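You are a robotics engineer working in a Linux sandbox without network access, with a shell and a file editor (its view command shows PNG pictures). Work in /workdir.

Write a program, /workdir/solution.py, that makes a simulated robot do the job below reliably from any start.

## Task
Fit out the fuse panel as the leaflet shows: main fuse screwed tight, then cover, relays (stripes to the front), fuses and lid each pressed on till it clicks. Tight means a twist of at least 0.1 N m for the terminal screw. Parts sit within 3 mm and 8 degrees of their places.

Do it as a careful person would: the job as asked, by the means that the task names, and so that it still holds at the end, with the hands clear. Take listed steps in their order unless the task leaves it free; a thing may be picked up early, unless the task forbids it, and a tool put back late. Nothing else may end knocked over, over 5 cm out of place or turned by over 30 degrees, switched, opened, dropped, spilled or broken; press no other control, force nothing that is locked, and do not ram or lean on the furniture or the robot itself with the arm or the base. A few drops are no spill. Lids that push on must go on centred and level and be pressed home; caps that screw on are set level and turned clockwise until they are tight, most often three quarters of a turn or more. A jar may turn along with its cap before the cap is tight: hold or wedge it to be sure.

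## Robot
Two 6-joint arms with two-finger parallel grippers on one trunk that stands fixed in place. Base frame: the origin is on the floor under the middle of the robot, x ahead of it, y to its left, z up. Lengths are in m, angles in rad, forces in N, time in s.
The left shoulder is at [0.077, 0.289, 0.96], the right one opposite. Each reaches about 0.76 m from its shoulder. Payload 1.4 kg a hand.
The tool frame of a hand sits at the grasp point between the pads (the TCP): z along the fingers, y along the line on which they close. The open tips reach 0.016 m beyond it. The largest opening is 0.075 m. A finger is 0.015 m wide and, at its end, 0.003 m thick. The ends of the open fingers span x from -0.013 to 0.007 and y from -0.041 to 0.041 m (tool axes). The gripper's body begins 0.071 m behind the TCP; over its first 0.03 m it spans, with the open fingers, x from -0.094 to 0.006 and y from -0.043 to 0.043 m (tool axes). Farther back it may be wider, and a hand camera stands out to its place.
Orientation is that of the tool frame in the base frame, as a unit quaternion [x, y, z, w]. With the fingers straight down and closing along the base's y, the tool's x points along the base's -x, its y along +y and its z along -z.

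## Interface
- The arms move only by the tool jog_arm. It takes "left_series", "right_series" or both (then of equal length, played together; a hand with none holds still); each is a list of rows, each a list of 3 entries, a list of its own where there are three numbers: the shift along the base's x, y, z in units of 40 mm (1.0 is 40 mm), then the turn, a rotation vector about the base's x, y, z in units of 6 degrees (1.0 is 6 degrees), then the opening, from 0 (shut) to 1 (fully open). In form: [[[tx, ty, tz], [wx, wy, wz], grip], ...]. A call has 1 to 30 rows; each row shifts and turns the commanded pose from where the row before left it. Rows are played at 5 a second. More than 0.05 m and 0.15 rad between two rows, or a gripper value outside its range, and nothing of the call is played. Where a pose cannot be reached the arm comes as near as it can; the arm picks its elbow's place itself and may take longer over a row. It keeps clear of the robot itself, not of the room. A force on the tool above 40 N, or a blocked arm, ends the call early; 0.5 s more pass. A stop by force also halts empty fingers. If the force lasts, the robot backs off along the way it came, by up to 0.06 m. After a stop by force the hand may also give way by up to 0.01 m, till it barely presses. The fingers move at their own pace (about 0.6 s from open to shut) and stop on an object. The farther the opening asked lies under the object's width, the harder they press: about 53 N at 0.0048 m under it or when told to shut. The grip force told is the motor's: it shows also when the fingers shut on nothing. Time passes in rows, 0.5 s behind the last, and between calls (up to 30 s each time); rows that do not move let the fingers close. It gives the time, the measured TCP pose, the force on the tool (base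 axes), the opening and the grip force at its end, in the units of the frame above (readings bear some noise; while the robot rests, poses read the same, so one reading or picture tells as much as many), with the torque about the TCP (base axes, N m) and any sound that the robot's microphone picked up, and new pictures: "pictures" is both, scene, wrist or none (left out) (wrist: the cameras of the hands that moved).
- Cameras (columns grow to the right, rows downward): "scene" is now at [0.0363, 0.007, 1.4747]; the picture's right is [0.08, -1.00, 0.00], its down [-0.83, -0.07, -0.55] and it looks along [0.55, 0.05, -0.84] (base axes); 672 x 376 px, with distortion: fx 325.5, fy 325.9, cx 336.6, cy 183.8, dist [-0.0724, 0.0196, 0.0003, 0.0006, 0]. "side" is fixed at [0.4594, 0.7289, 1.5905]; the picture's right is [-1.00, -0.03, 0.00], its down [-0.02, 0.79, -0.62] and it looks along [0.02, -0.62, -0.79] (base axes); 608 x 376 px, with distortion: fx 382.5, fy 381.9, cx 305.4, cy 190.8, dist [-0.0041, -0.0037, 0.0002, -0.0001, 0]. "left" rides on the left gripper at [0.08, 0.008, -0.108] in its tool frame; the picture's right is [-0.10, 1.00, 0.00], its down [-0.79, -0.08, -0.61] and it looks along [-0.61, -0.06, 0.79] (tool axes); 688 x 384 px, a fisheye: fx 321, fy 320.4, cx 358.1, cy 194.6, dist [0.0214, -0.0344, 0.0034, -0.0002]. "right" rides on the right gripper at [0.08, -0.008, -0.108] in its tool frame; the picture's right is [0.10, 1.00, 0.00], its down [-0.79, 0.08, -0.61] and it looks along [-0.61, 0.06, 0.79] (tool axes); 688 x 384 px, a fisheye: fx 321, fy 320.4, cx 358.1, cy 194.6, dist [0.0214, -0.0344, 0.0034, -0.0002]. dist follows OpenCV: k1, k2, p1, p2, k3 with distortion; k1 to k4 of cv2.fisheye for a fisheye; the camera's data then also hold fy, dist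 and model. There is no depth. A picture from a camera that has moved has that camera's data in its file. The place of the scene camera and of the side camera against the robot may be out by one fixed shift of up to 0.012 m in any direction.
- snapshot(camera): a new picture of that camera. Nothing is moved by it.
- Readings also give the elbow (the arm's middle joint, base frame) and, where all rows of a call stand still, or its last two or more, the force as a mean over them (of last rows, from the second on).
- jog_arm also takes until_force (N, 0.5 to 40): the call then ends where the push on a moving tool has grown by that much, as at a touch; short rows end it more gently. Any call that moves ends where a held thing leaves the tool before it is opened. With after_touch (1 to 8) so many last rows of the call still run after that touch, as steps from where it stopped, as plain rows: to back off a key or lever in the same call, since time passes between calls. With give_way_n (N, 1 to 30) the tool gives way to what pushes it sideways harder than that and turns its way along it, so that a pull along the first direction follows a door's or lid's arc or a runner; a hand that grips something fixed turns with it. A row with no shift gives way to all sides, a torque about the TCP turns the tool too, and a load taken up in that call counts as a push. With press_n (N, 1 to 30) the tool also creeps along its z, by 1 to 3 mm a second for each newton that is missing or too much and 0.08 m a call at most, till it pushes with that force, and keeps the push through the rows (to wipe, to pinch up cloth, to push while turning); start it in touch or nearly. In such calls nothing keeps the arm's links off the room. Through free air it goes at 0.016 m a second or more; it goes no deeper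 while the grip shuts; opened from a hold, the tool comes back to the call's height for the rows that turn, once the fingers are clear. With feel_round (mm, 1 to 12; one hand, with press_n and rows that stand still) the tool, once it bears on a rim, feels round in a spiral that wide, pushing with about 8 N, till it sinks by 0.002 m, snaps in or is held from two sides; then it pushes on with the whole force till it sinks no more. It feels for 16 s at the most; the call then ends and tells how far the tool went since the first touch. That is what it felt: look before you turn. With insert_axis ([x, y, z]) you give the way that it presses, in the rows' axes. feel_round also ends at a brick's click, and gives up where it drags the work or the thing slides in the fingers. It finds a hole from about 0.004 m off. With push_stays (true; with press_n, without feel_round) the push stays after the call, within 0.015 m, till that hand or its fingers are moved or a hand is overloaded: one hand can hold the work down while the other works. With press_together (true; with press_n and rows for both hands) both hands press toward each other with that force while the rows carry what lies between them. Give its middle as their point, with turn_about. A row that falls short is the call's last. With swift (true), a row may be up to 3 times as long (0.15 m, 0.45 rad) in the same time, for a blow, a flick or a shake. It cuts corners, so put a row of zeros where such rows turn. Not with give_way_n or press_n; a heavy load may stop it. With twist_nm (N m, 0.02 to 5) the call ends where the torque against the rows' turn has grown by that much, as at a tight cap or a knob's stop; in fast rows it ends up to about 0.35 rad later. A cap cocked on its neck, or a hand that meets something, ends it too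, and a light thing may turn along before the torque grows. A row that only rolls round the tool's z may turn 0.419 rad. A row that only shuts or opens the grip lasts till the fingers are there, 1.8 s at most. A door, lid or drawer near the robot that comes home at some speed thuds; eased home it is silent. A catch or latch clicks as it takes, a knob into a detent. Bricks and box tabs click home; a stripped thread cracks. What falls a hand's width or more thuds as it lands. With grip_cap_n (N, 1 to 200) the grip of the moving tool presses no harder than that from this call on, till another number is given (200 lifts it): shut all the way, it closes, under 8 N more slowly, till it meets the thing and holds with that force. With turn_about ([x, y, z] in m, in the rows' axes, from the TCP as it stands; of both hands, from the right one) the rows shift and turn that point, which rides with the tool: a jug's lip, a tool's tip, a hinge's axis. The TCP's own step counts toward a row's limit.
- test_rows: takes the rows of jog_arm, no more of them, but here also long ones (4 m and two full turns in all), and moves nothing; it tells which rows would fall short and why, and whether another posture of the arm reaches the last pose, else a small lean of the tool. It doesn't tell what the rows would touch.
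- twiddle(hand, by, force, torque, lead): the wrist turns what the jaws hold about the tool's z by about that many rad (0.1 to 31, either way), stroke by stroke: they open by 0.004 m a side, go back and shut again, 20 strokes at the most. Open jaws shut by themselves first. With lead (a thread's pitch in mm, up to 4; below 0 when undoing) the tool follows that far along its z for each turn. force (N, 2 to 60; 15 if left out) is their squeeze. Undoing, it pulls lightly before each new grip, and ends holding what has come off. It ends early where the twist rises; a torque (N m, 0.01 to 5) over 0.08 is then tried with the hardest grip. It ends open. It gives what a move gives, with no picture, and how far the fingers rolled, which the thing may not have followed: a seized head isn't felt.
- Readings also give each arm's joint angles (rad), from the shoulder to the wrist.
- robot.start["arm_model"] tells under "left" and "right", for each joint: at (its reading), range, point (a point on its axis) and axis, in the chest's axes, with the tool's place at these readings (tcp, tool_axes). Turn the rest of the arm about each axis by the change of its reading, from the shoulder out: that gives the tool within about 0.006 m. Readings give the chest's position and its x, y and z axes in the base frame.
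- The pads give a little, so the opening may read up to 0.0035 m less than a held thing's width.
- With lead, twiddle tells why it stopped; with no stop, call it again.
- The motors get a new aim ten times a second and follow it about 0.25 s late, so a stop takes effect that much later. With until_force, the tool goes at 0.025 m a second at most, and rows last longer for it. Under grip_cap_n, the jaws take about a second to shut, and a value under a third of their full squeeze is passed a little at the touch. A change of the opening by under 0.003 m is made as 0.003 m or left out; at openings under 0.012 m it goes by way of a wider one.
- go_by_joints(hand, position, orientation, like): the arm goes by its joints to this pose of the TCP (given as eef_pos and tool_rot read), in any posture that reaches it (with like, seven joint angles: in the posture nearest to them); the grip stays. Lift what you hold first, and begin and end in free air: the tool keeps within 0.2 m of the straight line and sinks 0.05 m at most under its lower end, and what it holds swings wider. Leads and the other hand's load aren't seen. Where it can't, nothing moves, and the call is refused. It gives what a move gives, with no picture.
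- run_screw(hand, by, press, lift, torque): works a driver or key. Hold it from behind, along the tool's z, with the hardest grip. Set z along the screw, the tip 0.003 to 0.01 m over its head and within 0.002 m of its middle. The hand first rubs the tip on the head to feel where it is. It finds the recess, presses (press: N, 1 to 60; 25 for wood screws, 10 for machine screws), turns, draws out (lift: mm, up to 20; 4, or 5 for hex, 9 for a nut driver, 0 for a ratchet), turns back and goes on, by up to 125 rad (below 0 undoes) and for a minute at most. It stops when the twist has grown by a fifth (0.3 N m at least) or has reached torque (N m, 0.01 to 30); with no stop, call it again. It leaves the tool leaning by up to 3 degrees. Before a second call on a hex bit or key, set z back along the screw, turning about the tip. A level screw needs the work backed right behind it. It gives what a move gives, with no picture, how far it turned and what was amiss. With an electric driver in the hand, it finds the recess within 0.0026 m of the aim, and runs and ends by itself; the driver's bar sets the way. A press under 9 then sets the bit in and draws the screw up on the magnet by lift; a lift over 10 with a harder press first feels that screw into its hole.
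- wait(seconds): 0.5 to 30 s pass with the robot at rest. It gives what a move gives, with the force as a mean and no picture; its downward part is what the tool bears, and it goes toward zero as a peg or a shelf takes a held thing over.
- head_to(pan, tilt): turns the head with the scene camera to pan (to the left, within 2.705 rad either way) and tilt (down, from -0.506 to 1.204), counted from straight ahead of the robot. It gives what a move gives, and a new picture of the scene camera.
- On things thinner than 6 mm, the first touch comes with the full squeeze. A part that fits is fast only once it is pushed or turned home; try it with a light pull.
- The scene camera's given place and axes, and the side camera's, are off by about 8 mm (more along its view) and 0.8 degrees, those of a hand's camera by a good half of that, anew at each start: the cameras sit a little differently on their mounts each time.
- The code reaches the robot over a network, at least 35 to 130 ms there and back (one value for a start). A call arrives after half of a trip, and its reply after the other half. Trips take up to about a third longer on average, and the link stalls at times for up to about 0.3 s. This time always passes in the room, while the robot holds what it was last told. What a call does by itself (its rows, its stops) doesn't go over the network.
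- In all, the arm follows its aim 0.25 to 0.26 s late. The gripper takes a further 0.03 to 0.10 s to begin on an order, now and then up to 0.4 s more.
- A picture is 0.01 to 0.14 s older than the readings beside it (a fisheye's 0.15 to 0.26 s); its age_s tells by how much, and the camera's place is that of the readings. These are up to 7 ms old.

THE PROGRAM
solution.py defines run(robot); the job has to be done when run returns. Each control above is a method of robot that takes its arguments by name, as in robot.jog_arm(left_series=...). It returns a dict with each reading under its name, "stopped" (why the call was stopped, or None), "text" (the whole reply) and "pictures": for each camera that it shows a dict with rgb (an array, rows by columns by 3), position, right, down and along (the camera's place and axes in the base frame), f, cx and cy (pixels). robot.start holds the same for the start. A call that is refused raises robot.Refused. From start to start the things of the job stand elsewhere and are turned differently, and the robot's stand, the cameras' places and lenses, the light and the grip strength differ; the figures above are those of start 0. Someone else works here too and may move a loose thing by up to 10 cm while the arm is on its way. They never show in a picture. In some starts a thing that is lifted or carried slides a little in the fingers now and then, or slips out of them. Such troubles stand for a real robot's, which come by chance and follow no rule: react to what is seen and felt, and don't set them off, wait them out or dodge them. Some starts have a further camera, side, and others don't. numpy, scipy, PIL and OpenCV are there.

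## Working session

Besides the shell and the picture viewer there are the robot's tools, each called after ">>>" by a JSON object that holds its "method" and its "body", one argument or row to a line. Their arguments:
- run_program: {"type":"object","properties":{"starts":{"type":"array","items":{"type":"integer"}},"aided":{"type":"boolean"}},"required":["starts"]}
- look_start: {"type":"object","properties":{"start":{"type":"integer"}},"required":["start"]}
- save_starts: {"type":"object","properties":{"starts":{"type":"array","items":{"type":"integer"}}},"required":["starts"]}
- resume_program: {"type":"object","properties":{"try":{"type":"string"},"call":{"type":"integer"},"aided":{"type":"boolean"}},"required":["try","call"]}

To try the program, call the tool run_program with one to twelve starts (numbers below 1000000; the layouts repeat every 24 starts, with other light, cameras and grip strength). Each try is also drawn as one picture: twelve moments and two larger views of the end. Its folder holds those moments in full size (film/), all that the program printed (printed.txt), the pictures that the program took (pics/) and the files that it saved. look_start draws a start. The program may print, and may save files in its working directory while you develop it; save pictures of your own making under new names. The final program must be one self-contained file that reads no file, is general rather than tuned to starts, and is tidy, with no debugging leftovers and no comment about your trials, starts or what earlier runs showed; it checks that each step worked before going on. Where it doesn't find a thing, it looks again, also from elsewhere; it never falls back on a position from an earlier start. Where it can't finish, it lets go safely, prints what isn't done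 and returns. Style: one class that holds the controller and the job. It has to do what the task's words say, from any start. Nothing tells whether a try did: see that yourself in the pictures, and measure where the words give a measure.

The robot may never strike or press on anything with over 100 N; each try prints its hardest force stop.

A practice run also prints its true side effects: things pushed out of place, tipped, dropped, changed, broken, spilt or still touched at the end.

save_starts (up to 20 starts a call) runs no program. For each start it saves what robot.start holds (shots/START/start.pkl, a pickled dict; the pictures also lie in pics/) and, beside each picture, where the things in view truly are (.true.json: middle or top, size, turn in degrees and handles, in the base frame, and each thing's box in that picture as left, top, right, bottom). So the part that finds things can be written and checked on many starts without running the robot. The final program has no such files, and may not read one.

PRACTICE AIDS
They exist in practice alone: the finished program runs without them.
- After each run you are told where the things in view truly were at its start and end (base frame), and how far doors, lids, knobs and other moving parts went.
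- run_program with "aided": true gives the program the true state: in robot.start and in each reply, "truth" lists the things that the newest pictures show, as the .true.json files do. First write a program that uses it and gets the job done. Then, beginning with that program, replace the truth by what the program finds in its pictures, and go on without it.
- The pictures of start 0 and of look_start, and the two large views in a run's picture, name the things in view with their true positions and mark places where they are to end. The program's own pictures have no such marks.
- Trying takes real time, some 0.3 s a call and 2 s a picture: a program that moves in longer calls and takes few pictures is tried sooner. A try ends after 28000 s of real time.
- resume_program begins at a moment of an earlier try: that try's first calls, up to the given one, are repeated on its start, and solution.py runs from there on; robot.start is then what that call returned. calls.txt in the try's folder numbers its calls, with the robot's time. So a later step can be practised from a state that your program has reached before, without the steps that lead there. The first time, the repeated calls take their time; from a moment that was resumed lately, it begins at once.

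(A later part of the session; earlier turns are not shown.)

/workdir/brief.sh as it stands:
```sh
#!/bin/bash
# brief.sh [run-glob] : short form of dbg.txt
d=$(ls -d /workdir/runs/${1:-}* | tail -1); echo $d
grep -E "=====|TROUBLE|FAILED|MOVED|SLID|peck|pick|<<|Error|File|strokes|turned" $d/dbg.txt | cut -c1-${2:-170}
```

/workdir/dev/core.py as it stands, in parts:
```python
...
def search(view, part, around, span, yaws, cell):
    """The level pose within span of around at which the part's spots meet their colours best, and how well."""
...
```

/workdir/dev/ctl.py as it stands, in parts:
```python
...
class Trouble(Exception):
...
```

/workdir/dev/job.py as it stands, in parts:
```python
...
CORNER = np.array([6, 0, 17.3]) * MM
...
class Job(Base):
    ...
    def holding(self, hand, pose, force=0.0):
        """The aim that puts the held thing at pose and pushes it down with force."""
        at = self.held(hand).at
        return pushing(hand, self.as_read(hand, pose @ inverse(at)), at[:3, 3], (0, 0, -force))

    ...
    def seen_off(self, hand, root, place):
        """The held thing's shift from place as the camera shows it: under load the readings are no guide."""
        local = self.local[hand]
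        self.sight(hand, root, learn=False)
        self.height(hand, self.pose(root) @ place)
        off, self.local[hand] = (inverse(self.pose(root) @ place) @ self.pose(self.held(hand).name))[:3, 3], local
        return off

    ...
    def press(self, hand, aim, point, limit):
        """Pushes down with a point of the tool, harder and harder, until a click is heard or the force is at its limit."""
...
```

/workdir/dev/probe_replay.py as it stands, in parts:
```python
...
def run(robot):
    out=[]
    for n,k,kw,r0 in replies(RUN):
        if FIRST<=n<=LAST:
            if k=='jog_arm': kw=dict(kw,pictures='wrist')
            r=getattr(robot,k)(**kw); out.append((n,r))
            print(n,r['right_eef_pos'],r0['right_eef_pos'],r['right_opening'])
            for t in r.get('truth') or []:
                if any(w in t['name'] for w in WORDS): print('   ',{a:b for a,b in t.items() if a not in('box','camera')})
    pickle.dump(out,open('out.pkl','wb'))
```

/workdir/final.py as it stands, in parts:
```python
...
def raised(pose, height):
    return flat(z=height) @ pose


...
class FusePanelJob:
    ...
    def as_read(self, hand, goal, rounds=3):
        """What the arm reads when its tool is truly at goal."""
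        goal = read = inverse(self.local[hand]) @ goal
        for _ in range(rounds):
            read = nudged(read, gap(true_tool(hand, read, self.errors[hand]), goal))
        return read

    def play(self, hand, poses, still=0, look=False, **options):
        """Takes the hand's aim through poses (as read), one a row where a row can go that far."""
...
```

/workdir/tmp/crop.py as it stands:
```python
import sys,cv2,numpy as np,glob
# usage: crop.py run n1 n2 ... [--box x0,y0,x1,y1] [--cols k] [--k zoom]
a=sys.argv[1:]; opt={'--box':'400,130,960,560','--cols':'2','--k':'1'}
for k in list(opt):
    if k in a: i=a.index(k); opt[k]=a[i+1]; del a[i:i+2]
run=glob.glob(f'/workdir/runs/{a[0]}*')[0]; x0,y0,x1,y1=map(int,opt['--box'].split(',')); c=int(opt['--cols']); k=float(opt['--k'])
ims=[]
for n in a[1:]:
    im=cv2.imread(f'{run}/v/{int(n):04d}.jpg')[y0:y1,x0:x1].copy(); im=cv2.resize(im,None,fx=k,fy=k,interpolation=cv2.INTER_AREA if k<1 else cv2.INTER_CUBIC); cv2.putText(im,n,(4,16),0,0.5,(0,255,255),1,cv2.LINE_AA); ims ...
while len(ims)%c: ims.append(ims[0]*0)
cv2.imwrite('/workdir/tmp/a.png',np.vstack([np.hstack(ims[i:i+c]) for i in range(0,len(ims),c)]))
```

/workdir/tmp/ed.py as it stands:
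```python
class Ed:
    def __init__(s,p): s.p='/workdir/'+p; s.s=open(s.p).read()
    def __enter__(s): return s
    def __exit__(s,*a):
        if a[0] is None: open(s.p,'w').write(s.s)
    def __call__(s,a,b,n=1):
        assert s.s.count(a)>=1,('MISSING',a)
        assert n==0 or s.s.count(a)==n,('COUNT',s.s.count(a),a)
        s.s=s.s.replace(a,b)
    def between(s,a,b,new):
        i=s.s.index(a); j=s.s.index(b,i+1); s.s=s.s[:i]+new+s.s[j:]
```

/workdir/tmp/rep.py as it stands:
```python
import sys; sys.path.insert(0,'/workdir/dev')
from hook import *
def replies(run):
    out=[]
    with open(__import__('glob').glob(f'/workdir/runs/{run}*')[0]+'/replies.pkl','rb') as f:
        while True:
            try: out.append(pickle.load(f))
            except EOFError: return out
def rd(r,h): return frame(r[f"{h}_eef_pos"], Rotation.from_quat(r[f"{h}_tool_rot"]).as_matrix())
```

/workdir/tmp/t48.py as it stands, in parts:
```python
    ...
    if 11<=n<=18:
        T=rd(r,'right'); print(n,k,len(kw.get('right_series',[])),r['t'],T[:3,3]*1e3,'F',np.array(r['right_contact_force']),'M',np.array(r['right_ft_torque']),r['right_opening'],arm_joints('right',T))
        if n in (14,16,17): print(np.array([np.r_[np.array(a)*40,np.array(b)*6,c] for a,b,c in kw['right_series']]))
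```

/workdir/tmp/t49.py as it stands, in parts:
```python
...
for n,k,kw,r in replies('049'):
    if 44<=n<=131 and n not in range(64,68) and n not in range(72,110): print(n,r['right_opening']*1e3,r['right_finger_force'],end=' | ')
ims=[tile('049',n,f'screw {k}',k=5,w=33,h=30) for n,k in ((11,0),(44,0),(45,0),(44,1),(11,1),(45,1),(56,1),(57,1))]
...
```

```bash
cd /workdir; rm -f tmp/a.png; ls runs/060_start67/v/02[6-9]*.jpg | tr '\n' ' '; python tmp/crop.py 060 266 267 268 275 278 290 --box 400,100,1000,500 --cols 3 --k 1
```

```text
runs/060_start67/v/0261.jpg runs/060_start67/v/0262.jpg runs/060_start67/v/0266.jpg runs/060_start67/v/0267.jpg runs/060_start67/v/0268.jpg runs/060_start67/v/0274.jpg runs/060_start67/v/0277.jpg runs/060_start67/v/0290.jpg runs/060_start67/v/0291.jpg runs/060_start67/v/0292.jpg runs/060_start67/v/0293.jpg runs/060_start67/v/0294.jpg runs/060_start67/v/0295.jpg runs/060_start67/v/0299.jpg [ WARN:0@0.066] global loadsave.cpp:275 findDecoder imread_('/workdir/runs/060_start67/v/0275.jpg'): can't open/read file: check file path/integrity
Traceback (most recent call last):
  File "/workdir/tmp/crop.py", line 9, in <module>
    im=cv2.imread(f'{run}/v/{int(n):04d}.jpg')[y0:y1,x0:x1].copy(); im=cv2.resize(im,None,fx=k,fy=k,interpolation=cv2.INTER_AREA if k<1 else cv2.INTER_CUBIC); cv2.putText(im,n,(4,16),0,0.5,(0,255,255),1,cv2.LINE_AA); ims.append(im)
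       ~~~~~~~~~~~~~~~~~~~~~~~~~~~~~~~~~~~~~~~^^^^^^^^^^^^^
TypeError: 'NoneType' object is not subscriptable
```

```bash
cd /workdir; cat > tmp/presses.py <<'EOF'
import re,glob,sys
for d in sorted(glob.glob('/workdir/runs/0[4-9]*')):
    try: L=open(d+'/dbg.txt').read().split('\n')
    except: continue
    out=[];cur=None
    for l in L:
        m=re.search(r'===== (\d+) (.*?) [\d.]+ cpu',l)
        if m: cur=[m.group(2).split()[-1],[]]; out.append(cur)
        m=re.search(r'press (\d+) t .* F \[\s*(\S+)\s+(\S+)\s+(\S+)\] M.*open (\S+)',l)
        if m and cur: cur[1].append(f"{float(m.group(4)):.0f}"+('t' if float(m.group(5))<3 else ''))
        if 'snap' in l and cur: cur[1].append('*')
    s=' | '.join(f"{a[:3]} {' '.join(b)}" for a,b in out if b)
    if s: print(d.split('/')[-1],s)
EOF
python tmp/presses.py; grep -n "def pushing" -B1 -A16 dev/core.py; rm -f tmp/a.png; python tmp/crop.py 060 267 268 274 277 294 295 --box 400,100,1000,500 --cols 3 --k 1
```

```text
045_start43 cov 14 * 18
046_start43 cov 14 * 22 | rel 18 * 19 | rel 16 * 18 | rel * 15 | rel 18 21 * 25 | fus 20 * 22 | fus 21 * 24 | fus * 18 | fus * 17 | fus * 16 | fus * 16 | fus 20 * 22 | fus * 19 | lid 11 * 17
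049_start25 cov 15 * 20 | rel 15 * 20 | rel 16 * 21 | rel 19 * 23
051_start28 cov 13 * 18 | rel 14 17 * 23 | rel 16 * 22
053_start51 cov 14 22 * 25 | rel 18 21 * 24 | rel 20 * 22 | rel 20 23 * 26 | rel * 15 | fus 17 * 20 | fus 20 * 22 | fus 20 * 23 | fus * 14 | fus * 15 | fus * 18 | fus * 14 | fus * 13
054_start62 cov 13 22 * 25 | rel 17 * 21 | rel 18 22 * 26 | rel 16 * 23 | rel 20 22 * 26 | fus * 16 | fus * 17 | fus * 17 | fus * 16 | fus 20 * 22 | fus 18 * 18 | fus 20 * 22 | fus * 15 | lid * 8
056_start32 cov * 19 | rel 17 * 22 | rel 18 * 24 | rel 20 * 25 | rel 21 * 25 | fus * 16 | fus * 18 | fus * 17 | fus * 15 | fus * 15 | fus * 15 | fus * 18 | fus 14 * 19 | lid * 11
058_start73 cov 13 22 * 26 | rel 12 * 19 | rel 18 23 * 26 | rel 21 * 22 | rel 20 24 * 25 | fus 18 * 22 | fus 19 * 21 | fus 20 * 22 | fus * 14 | fus 19 25 * 25 | fus 20 * 21 | fus * 16 | fus * 17 | lid 12 17 22 * 26
060_start67 cov 12 18 * 24 | rel 18 22 * 26 | rel 20 21 * 24 | rel 20 25 27 11t 16t 21t 24t 29t 13t 18 22 * 25 | rel 16 * 20 | fus * 16 | fus * 16 | fus * 16 | fus * 18 | fus * 18 | fus * 12 | fus 20 * 23 | fus 18 * 22 | lid 10 18 24 * 25
135-
136:def pushing(hand, read, point, force):
137-    """The aim at which the soft arm, held at the pose read, pushes on point (in the tool's axes) with force."""
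138-    q = arm_joints(hand, read)
139-    pose, points, axes = arm_chain(hand, q)
140-    torques = (axes * np.cross(carry(pose, point) - points, force)).sum(1)
141-    return arm_chain(hand, q + torques / STIFFNESS)[0] @ inverse(pose) @ read
142-
143-
144-def gravity_torques(pose, points, axes):
145-    centres = np.array([(points[1] + points[2]) / 2, (points[2] + points[3]) / 2, (points[3] + points[4]) / 2,
146-                        points[4], points[5] + 0.07 * pose[:3, 2]])
147-    masses = np.triu(np.tile([1.4, 1.0, 0.45, 0.4, 0.7], (6, 1)), -1)
148-    levers = masses @ centres - masses.sum(1)[:, None] * points
149-    return 9.81 * (levers[:, 0] * axes[:, 1] - levers[:, 1] * axes[:, 0])
150-
151-
152-# What may be amiss between an arm's readings and its true pose: the shift and turn of its foot,
```

View /workdir/tmp/a.png

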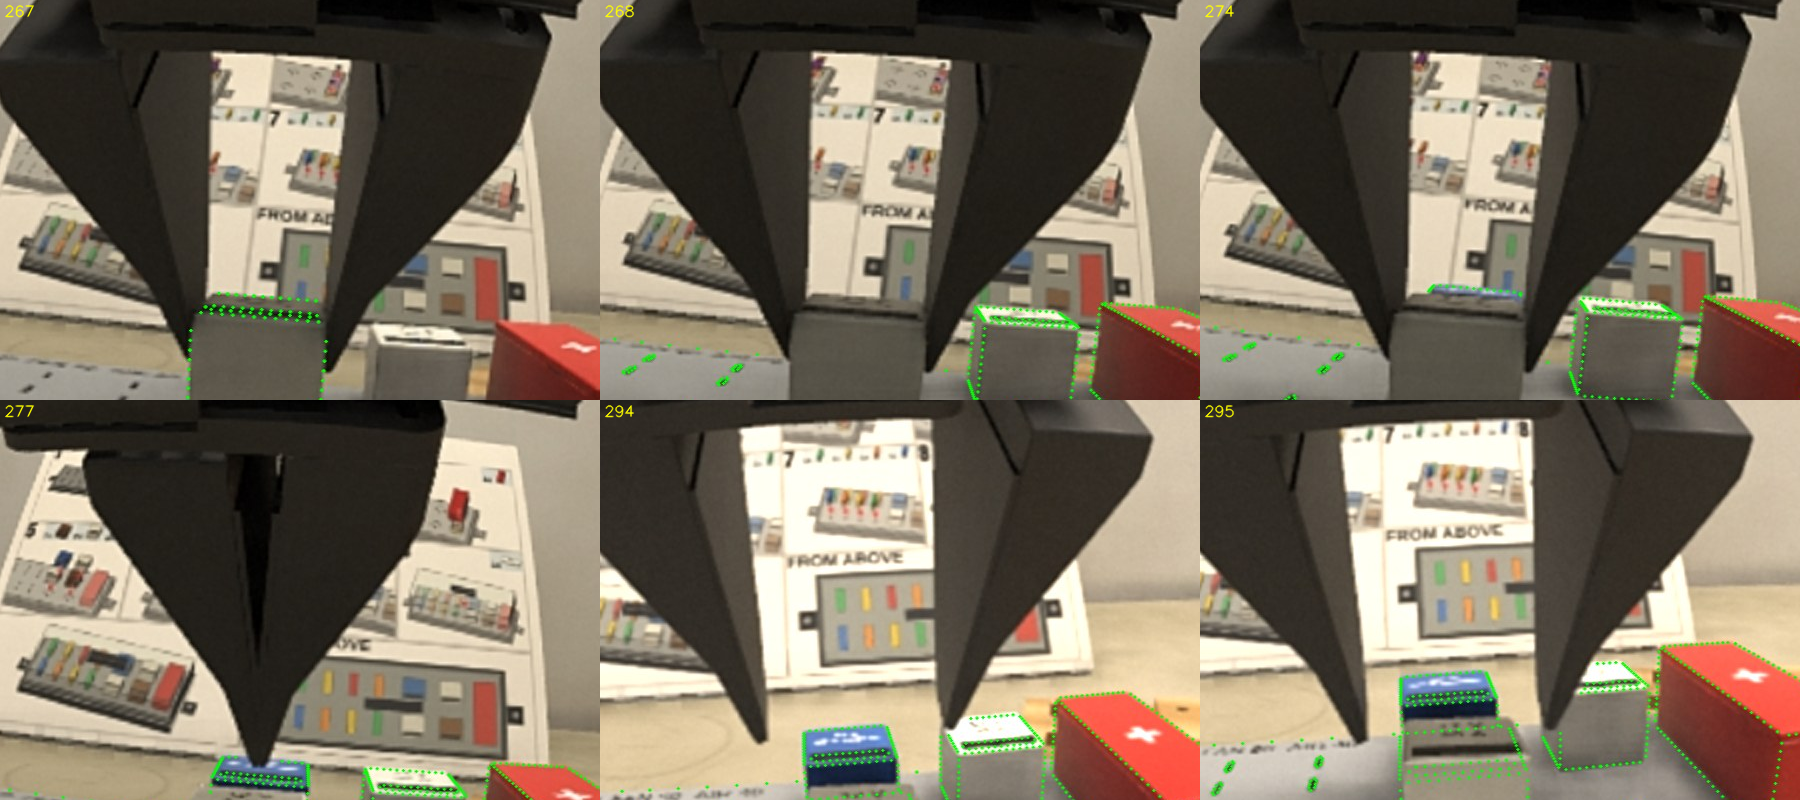

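```bash
cd /workdir; cp -r dev tmp/dev_bak_2010; python - <<'EOF'
import sys; sys.path.insert(0,'/workdir/tmp')
from ed import Ed
with Ed('dev/job.py') as e:
    e("for force in range(14, 90, 7):","for force in (14, 21, *range(28, 65, 4)):")
    e("""        self.play(hand, [self.holding(hand, raised(place, height), 4) for height in np.linspace(size.entry - 5 * MM, 0, 4)])
        self.press(hand, self.holding(hand, place), self.things[name].at[:3, 3], 27)
        if not self.clicked and self.seen_off(hand, "panel", seat)[2] > size.entry - 1.4 * MM:
            raise Trouble(f"the {name} is not in its place")
""","""        for limit in (31, 34):
            self.play(hand, [self.holding(hand, raised(place, height), 4) for height in np.linspace(size.entry - 5 * MM, 0, 4)])
            self.press(hand, self.holding(hand, place), self.things[name].at[:3, 3], limit)
            if self.clicked:
                break
            if self.seen_off(hand, "panel", seat)[2] > size.entry - 1.4 * MM:
                raise Trouble(f"the {name} is not in its place")
""")
    e("self.press(hand, self.as_read(hand, top), CORNER, 35)","self.press(hand, self.as_read(hand, top), CORNER, 33)")
EOF
sed -i 's/| cut -c1/| grep -v "jog_arm [0-9.]*  stops so" | cut -c1/' brief.sh; python -c "
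import sys; sys.path.insert(0,'dev'); import job"; grep -n "rise" runs/060_start67/dbg.txt | head; grep "hover" runs/060_start67/dbg.txt | cut -c1-80 | head -12
```

```text
164:[60] rise 2.80 0.44 []
[73] hover 0 [1.99 1.62 5.15] tilt 60.50 []
[74] hover 0 [-0.01  0.68  1.67] tilt 60.17 []
[76] hover 1 [ 0.48  0.36 -1.23] tilt 60.06 []
[78] hover 2 [2.40 0.79 2.24] tilt 60.75 []
[79] hover 2 [-2.19 -0.45  0.27] tilt 60.37 []
[80] hover 2 [-0.20 -0.86  0.24] tilt 60.13 []
[82] hover 3 [-0.02  0.24 -1.03] tilt 59.97 []
[84] hover 4 [-0.14 -0.58 -0.58] tilt 60.70 []
[86] hover 5 [1.27 0.48 0.26] tilt 61.15 []
[88] hover 6 [-0.21 -0.87 -0.19] tilt 61.17 []
[90] hover 7 [0.34 0.88 0.46] tilt 61.34 []
[92] hover 8 [0.58 0.73 0.83] tilt 60.37 []
```

>>> {"method": "run_program", "body": {
  "starts": [75]
}}

```text
start 75: the program ran to its end; ended at 729 s after 291 calls; force stops 0; side effects: relay on the floor; picture: runs/061_start75/film.png
truly, at the start (base frame, m): main fuse middle [0.572, -0.172, 0.761], turned -133.0 degrees; green fuse middle [0.446, 0.337, 0.771], turned -103.0 degrees; yellow fuse middle [0.407, 0.383, 0.771], turned -103.0 degrees; red fuse middle [0.383, 0.278, 0.771], turned -103.0 degrees; orange fuse middle [0.438, 0.302, 0.771], turned -103.0 degrees; blue fuse middle [0.399, 0.348, 0.771], turned -103.0 degrees; orange fuse middle [0.454, 0.373, 0.771], turned -103.0 degrees; yellow fuse middle [0.43, 0.267, 0.771], turned -103.0 degrees; green fuse middle [0.391, 0.313, 0.771], turned -103.0 degrees; blue relay middle [0.42, -0.234, 0.773], turned -168.0 degrees; white relay middle [0.356, -0.186, 0.773], turned -78.0 degrees; white relay middle [0.407, -0.175, 0.773], turned -78.0 degrees; brown relay middle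 [0.369, -0.245, 0.773], turned 12.0 degrees; terminal screw middle [0.512, -0.226, 0.76], turned -122.0 degrees; terminal cover middle [0.64, -0.38, 0.755], turned -180.0 degrees; fuse panel lid middle [0.587, 0.348, 0.772], turned -96.0 degrees
truly, at the end (base frame, m): 
a brown relay: the relay 11 has left the fingers
a brown relay: the relay 11 is lost
a brown relay: the relay 11 is lost
a brown relay: the relay 11 is lost
a brown relay: the relay 11 is lost
```

```bash
cd /workdir; ./brief.sh 061_start75 170 | grep -v "turned 98" | head -90; awk '/===== 11 /,/TROUBLE/' runs/061_start75/dbg.txt | cut -c1-220; tail -8 runs/061_start75/calls.txt
```

```text
/workdir/runs/061_start75
[0] ===== 0 finding the parts 0.00 cpu 0.64
[6] ===== 1 laying the main fuse 11.20 cpu 3.71
[11] pick main fuse right tilt 25.00 heading -40.44 margin 0.55
[18]    << jog_arm 47.60 stopped in row 7 (right hand): the force on the tool changed by as much as was asked; the commanded pose now lies on the row's line, as far along
[20] pick main fuse right tilt 20.00 heading 15.00 margin 0.52
[28] peck [0.00 0.00] [0.00 0.00] [ 1.35  0.07 -1.09] 
[31] ===== 2 starting screw 0 65.50 cpu 14.63
[31] pick screw 0 right tilt 20.00 heading -31.53 margin 0.70
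[39] peck [0.00 0.00] [0.00 0.00] [0.80 0.12 0.00] 
[42] ===== 3 starting screw 1 89.70 cpu 19.48
[42] pick screw 1 right tilt 15.00 heading -31.96 margin 0.45
[50] peck [0.00 0.00] [0.00 0.00] [ 0.76  0.12 -0.39] 
[53] ===== 4 tightening screw 0 113.50 cpu 24.50
[54] pick driver right tilt 30.00 heading 35.10 margin 0.78
[60] strokes 128.00 from 69.53
[112]    << jog_arm 299.90 stopped in row 14 (right hand): the torque grew by the amount asked; the commanded pose is now the measured one stopped in row 14 (right hand):
[112] turned 67.41 twist -0.0305 -3.35
[119] ===== 5 tightening screw 1 308.80 cpu 47.55
[120] strokes 128.00 from 71.67
[172]    << jog_arm 478.90 stopped in row 17 (right hand): the torque grew by the amount asked; the commanded pose is now the measured one stopped in row 17 (right hand):
[172] turned 86.59 twist 0.0300 -2.18
[180] ===== 6 putting the screwdriver back 489.00 cpu 60.38
[184] peck [0.00 0.00] [0.00 0.00] [-0.31 -0.42 28.24] 
[187] ===== 7 the cover 503.40 cpu 61.98
[188] pick cover right tilt 50.00 heading -59.09 margin 0.53
[199] pick cover right tilt 15.00 heading -13.89 margin 0.56
[207] peck [0.00 0.00] [0.00 0.00] [ 0.23 -0.14  8.86] 
[211]    << jog_arm 558.00  heard: snap
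[214] ===== 8 a blue relay 561.00 cpu 73.61
[215] pick relay 01 left tilt 53.00 heading -78.06 margin 0.55
[229] peck [0.00 0.00] [0.00 0.00] [-0.25  0.86  7.43] 
[232]    << jog_arm 610.80  heard: snap
[235] ===== 9 a white relay 613.90 cpu 86.60
[235] pick relay 00 right tilt 25.00 heading 12.29 margin 0.86
[244] peck [0.00 0.00] [0.00 0.00] [-0.77 -0.17  7.08] 
[247]    << jog_arm 642.30  heard: snap
[250] ===== 10 a white relay 645.00 cpu 91.86
[250] pick relay 10 right tilt 20.00 heading 12.34 margin 0.74
[258] peck [0.00 0.00] [0.00 0.00] [0.22 0.02 6.77] 
[261]    << jog_arm 665.50  heard: snap
[264] ===== 11 a brown relay 668.30 cpu 94.77
[264] pick relay 11 right tilt 15.00 heading 102.14 margin 0.44
[270]    << jog_arm 681.10 stopped in row 5 (right hand): the held thing left the tool; the commanded pose is now the measured one stopped in row 5 (right hand): the held
[271]    << jog_arm 682.10  heard: thud, thud, thud
[271] TROUBLE a brown relay the relay 11 has left the fingers 
[276] TROUBLE a brown relay the relay 11 is lost 
[281] TROUBLE a brown relay the relay 11 is lost 
[286] TROUBLE a brown relay the relay 11 is lost 
[291] TROUBLE a brown relay the relay 11 is lost 
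[291] FAILED (11, 'a brown relay')
  File "solution.py", line 24, in run
  File "/workdir/dev/job.py", line 826, in run
  File "solution.py", line 19, in attempt
    if not ok: s.note('FAILED',label); s.tell(''); raise Abort('failed')
[264] ===== 11 a brown relay 668.30 cpu 94.77
[264] CHECKPOINT s11 call 264 t 668.30 real 2478.80
[264] pick relay 11 right tilt 15.00 heading 102.14 margin 0.44
[264] travel room 21.04 lift 0.0150
[265] locate relay rack 0.84 265 [-0.08  0.27 -0.70] [ 0.04 -0.17 -0.02]
[265]    shift 0.88
[266] locate relay rack 0.85 262 [-0.45  1.91 -0.76] [ 0.10 -0.18  0.26]
[266]    shift 1.98
[268] shut t 677.40 tip [-145.77 -253.10   10.28] F [-0.03 -0.02  1.26] M [-0.05  0.05  0.02] open 27.00 56.40
[268] hold relay 11 [ 0.84 -0.74  0.32] [-0.05  0.04  0.10]
[269] travel room 22.54 lift 0.0500
[270]    << jog_arm 681.10 stopped in row 5 (right hand): the held thing left the tool; the commanded pose is now the measured one stopped in row 5 (right hand): the held thing left the tool; the commanded pose is now th
[271]    << jog_arm 682.10  heard: thud, thud, thud
[271] TROUBLE a brown relay the relay 11 has left the fingers 
284 713.2 s jog_arm
285 715.0 s jog_arm
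286 717.4 s jog_arm
287 720.1 s jog_arm
288 721.1 s head_to
289 724.7 s jog_arm
290 726.5 s jog_arm
291 728.9 s jog_arm
```

View /workdir/runs/061_start75/film.png

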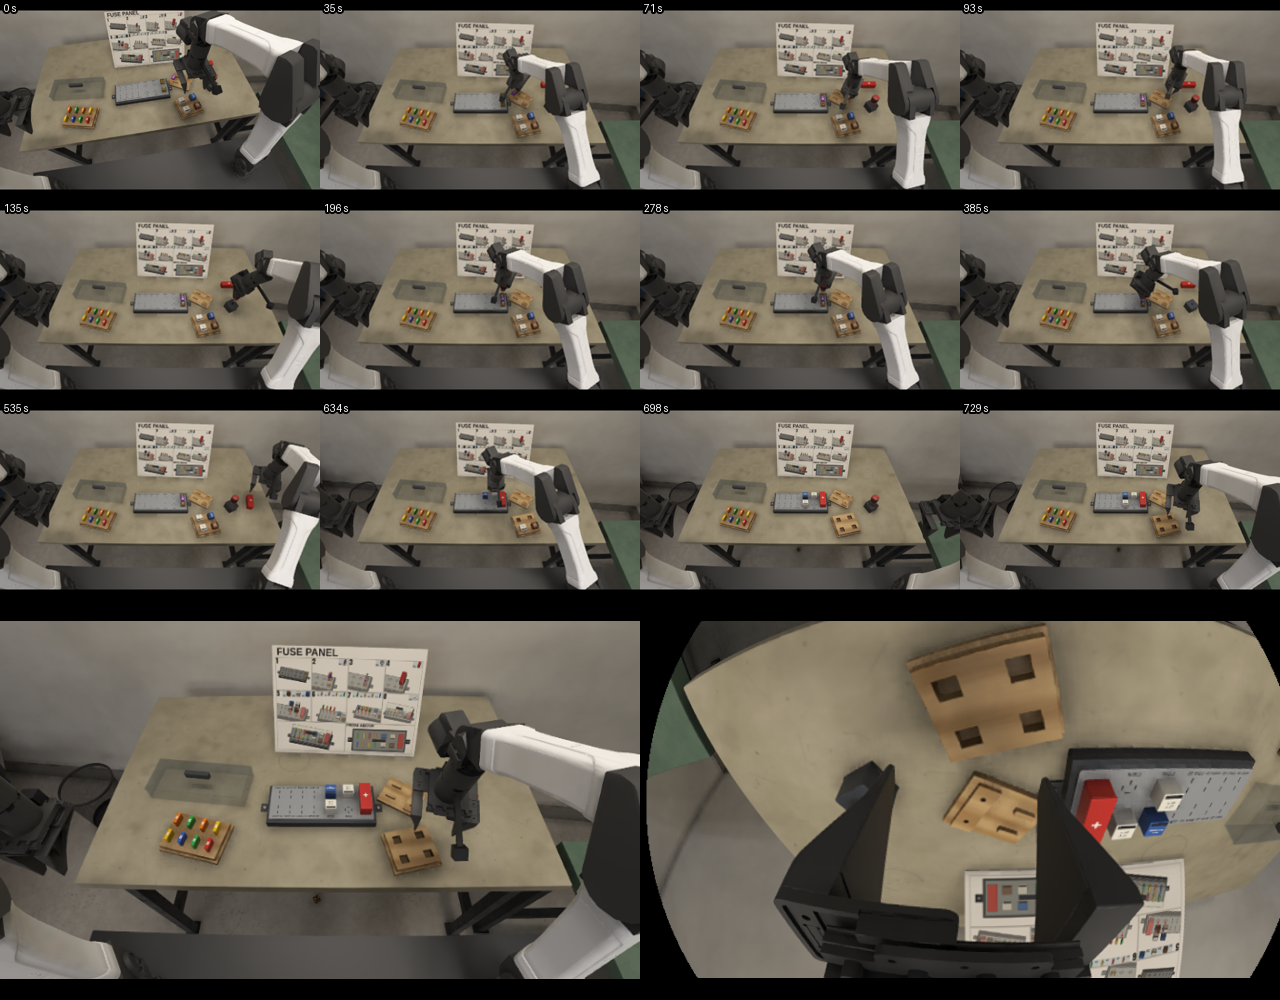

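```bash
cd /workdir; cat > tmp/q.py <<'EOF'
import sys; sys.path.insert(0,'/workdir/tmp')
from rep import *
R=replies('061')
for n,k,kw,r in R:
    if 266<=n<=271:
        print(n,r['t'],np.array(r['right_eef_pos'])*1e3,'open',r['right_opening'],r['right_finger_force'],r['right_contact_force'],r['right_joint angles'],{a:b for a,b in kw.items() if 'series' not in a})
        if n in(269,270):
            for row in kw['right_series']: print('    ',np.array(row[0])*40,np.array(row[1])*6,row[2])
            print(r['text'][:600])
EOF
python tmp/q.py; rm -f tmp/a.png; python tmp/crop.py 061 265 266 --box 200,100,1200,768 --cols 2 --k 0.8; ls runs/061_start75/pics | tail -24 | tr '\n' ' '
```

```text
266 674.9 [ 365.50 -252.80  811.10] open 0.037 0.0 [0.5, -0.1, 0.7] [0.147, 0.396, 0.0, 2.037, 0.78, 1.304, -1.564] {'pictures': 'wrist'}
267 676.4 [ 366.10 -251.10  792.80] open 0.037 0.0 [-0.2, -0.4, 0.2] [0.154, 0.442, 0.0, 2.059, 0.709, 1.302, -1.557] {}
268 677.4 [ 366.20 -251.20  792.60] open 0.027 56.4 [-0.2, 0.0, 1.6] [0.154, 0.442, 0.0, 2.059, 0.709, 1.302, -1.557] {'grip_cap_n': 200}
269 678.6 [ 365.00 -249.70  807.40] open 0.027 56.1 [-0.5, -1.0, -2.1] [0.157, 0.403, 0.0, 2.044, 0.761, 1.302, -1.553] {}
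     [ 0.02 -0.02  5.64] [-0.00 -0.00 -0.00] 0.0
     [ 0.02 -0.02  5.64] [-0.00 -0.00 -0.00] 0.0
     [ 0.02 -0.02  5.64] [-0.00 -0.00 -0.00] 0.0
t: 678.6
left_eef_pos: [0.2357, 0.4834, 0.9679]
left_tool_rot: [-0.036, 0.999, 0.01, -0.004]
left_contact_force: [0.0, 1.3, 0.6]
left_ft_torque: [0.03, 0.04, 0.0]
left_opening: 0.0371
left_finger_force: 0.1
left_joint angles: [-0.693, 0.056, 0.0, 1.817, 1.262, 1.592, -0.62]
left_elbow: [0.0868, 0.3217, 1.224]
right_eef_pos: [0.365, -0.2497, 0.8074]
right_tool_rot: [0.745, -0.653, -0.124, -0.06]
right_contact_force: [-0.5, -1.0, -2.1]
right_ft_torque: [-0.01, -0.01, 0.02]
right_opening: 0.027
right_finger_force: 56.1
right_joint angles: [0.157, 0.403, 0.0, 2.044, 0.761, 1.302, -1.553]
right_elb
270 681.1 [ 389.00 -236.40  865.00] open 0.0 43.5 [-1.8, 0.0, -0.5] [0.208, 0.389, 0.0, 1.805, 0.967, 1.356, -1.232] {'pictures': 'wrist'}
     [ 0.00  0.00 25.00] [ 0.00 -0.00  0.00] 0.0
     [ 0.00  0.00 25.00] [0.00 0.00 0.00] 0.0
     [10.36  4.96  2.54] [-2.08  0.73 -6.41] 0.0
     [9.95 6.25 2.31] [-1.94  0.51 -6.50] 0.0
     [9.56 7.53 2.01] [-1.78  0.30 -6.57] 0.0
     [9.19 8.77 1.66] [-1.61  0.09 -6.64] 0.0
     [8.85 9.97 1.26] [-1.43 -0.11 -6.69] 0.0
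     [ 8.55 11.11  0.83] [-1.24 -0.30 -6.75] 0.0
     [ 8.28 12.18  0.38] [-1.04 -0.48 -6.79] 0.0
     [ 8.04 13.18 -0.07] [-0.83 -0.65 -6.83] 0.0
     [ 7.84 14.08 -0.52] [-0.62 -0.82 -6.85] 0.0
     [ 7.67 14.89 -0.95] [-0.40 -0.98 -6.88] 0.0
     [ 7.53 15.58 -1.34] [-0.17 -1.12 -6.89] 0.0
     [ 7.40 16.17 -1.68] [ 0.06 -1.26 -6.89] 0.0
     [ 7.29 16.64 -1.96] [ 0.30 -1.39 -6.89] 0.0
     [ 7.19 16.99 -2.17] [ 0.55 -1.51 -6.88] 0.0
     [ 7.07 17.22 -2.30] [ 0.79 -1.62 -6.87] 0.0
     [ -0.00  -0.00 -20.24] [-0.00  0.00  0.00] 0.0
     [-0.00 -0.00 -8.67] [-0.00  0.00  0.00] 0.0
     [0.00 0.00 0.00] [0.00 0.00 0.00] 0.0
t: 681.1
left_eef_pos: [0.2357, 0.4834, 0.9679]
left_tool_rot: [-0.036, 0.999, 0.01, -0.004]
left_contact_force: [0.6, 0.9, 0.5]
left_ft_torque: [0.01, 0.02, 0.04]
left_opening: 0.0371
left_finger_force: 0.1
left_joint angles: [-0.693, 0.056, 0.0, 1.817, 1.262, 1.592, -0.62]
left_elbow: [0.0868, 0.3217, 1.224]
right_eef_pos: [0.389, -0.2364, 0.865]
right_tool_rot: [-0.655, 0.748, 0.098, 0.044]
right_contact_force: [-1.8, 0.0, -0.5]
right_ft_torque: [-0.01, -0.02, 0.01]
right_opening: 0.0
right_finger_force: 43.5
right_joint angles: [0.208, 0.389, 0.0, 1.805, 0.967, 1.356, -1.232]
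right_elbow: 
271 682.1 [ 389.10 -236.30  865.10] open 0.0339 0.1 [0.2, -1.2, -0.1] [0.206, 0.389, 0.0, 1.805, 0.967, 1.356, -1.234] {}
327_scene.json 327_scene.png 328_right.json 328_right.png 329_right.json 329_right.png 330_right.json 330_right.png 332_scene.json 332_scene.png 333_right.json 333_right.png 334_right.json 334_right.png 335_right.json 335_right.png 337_scene.json 337_scene.png 338_right.json 338_right.png 339_right.json 339_right.png 340_right.json 340_right.png 
```

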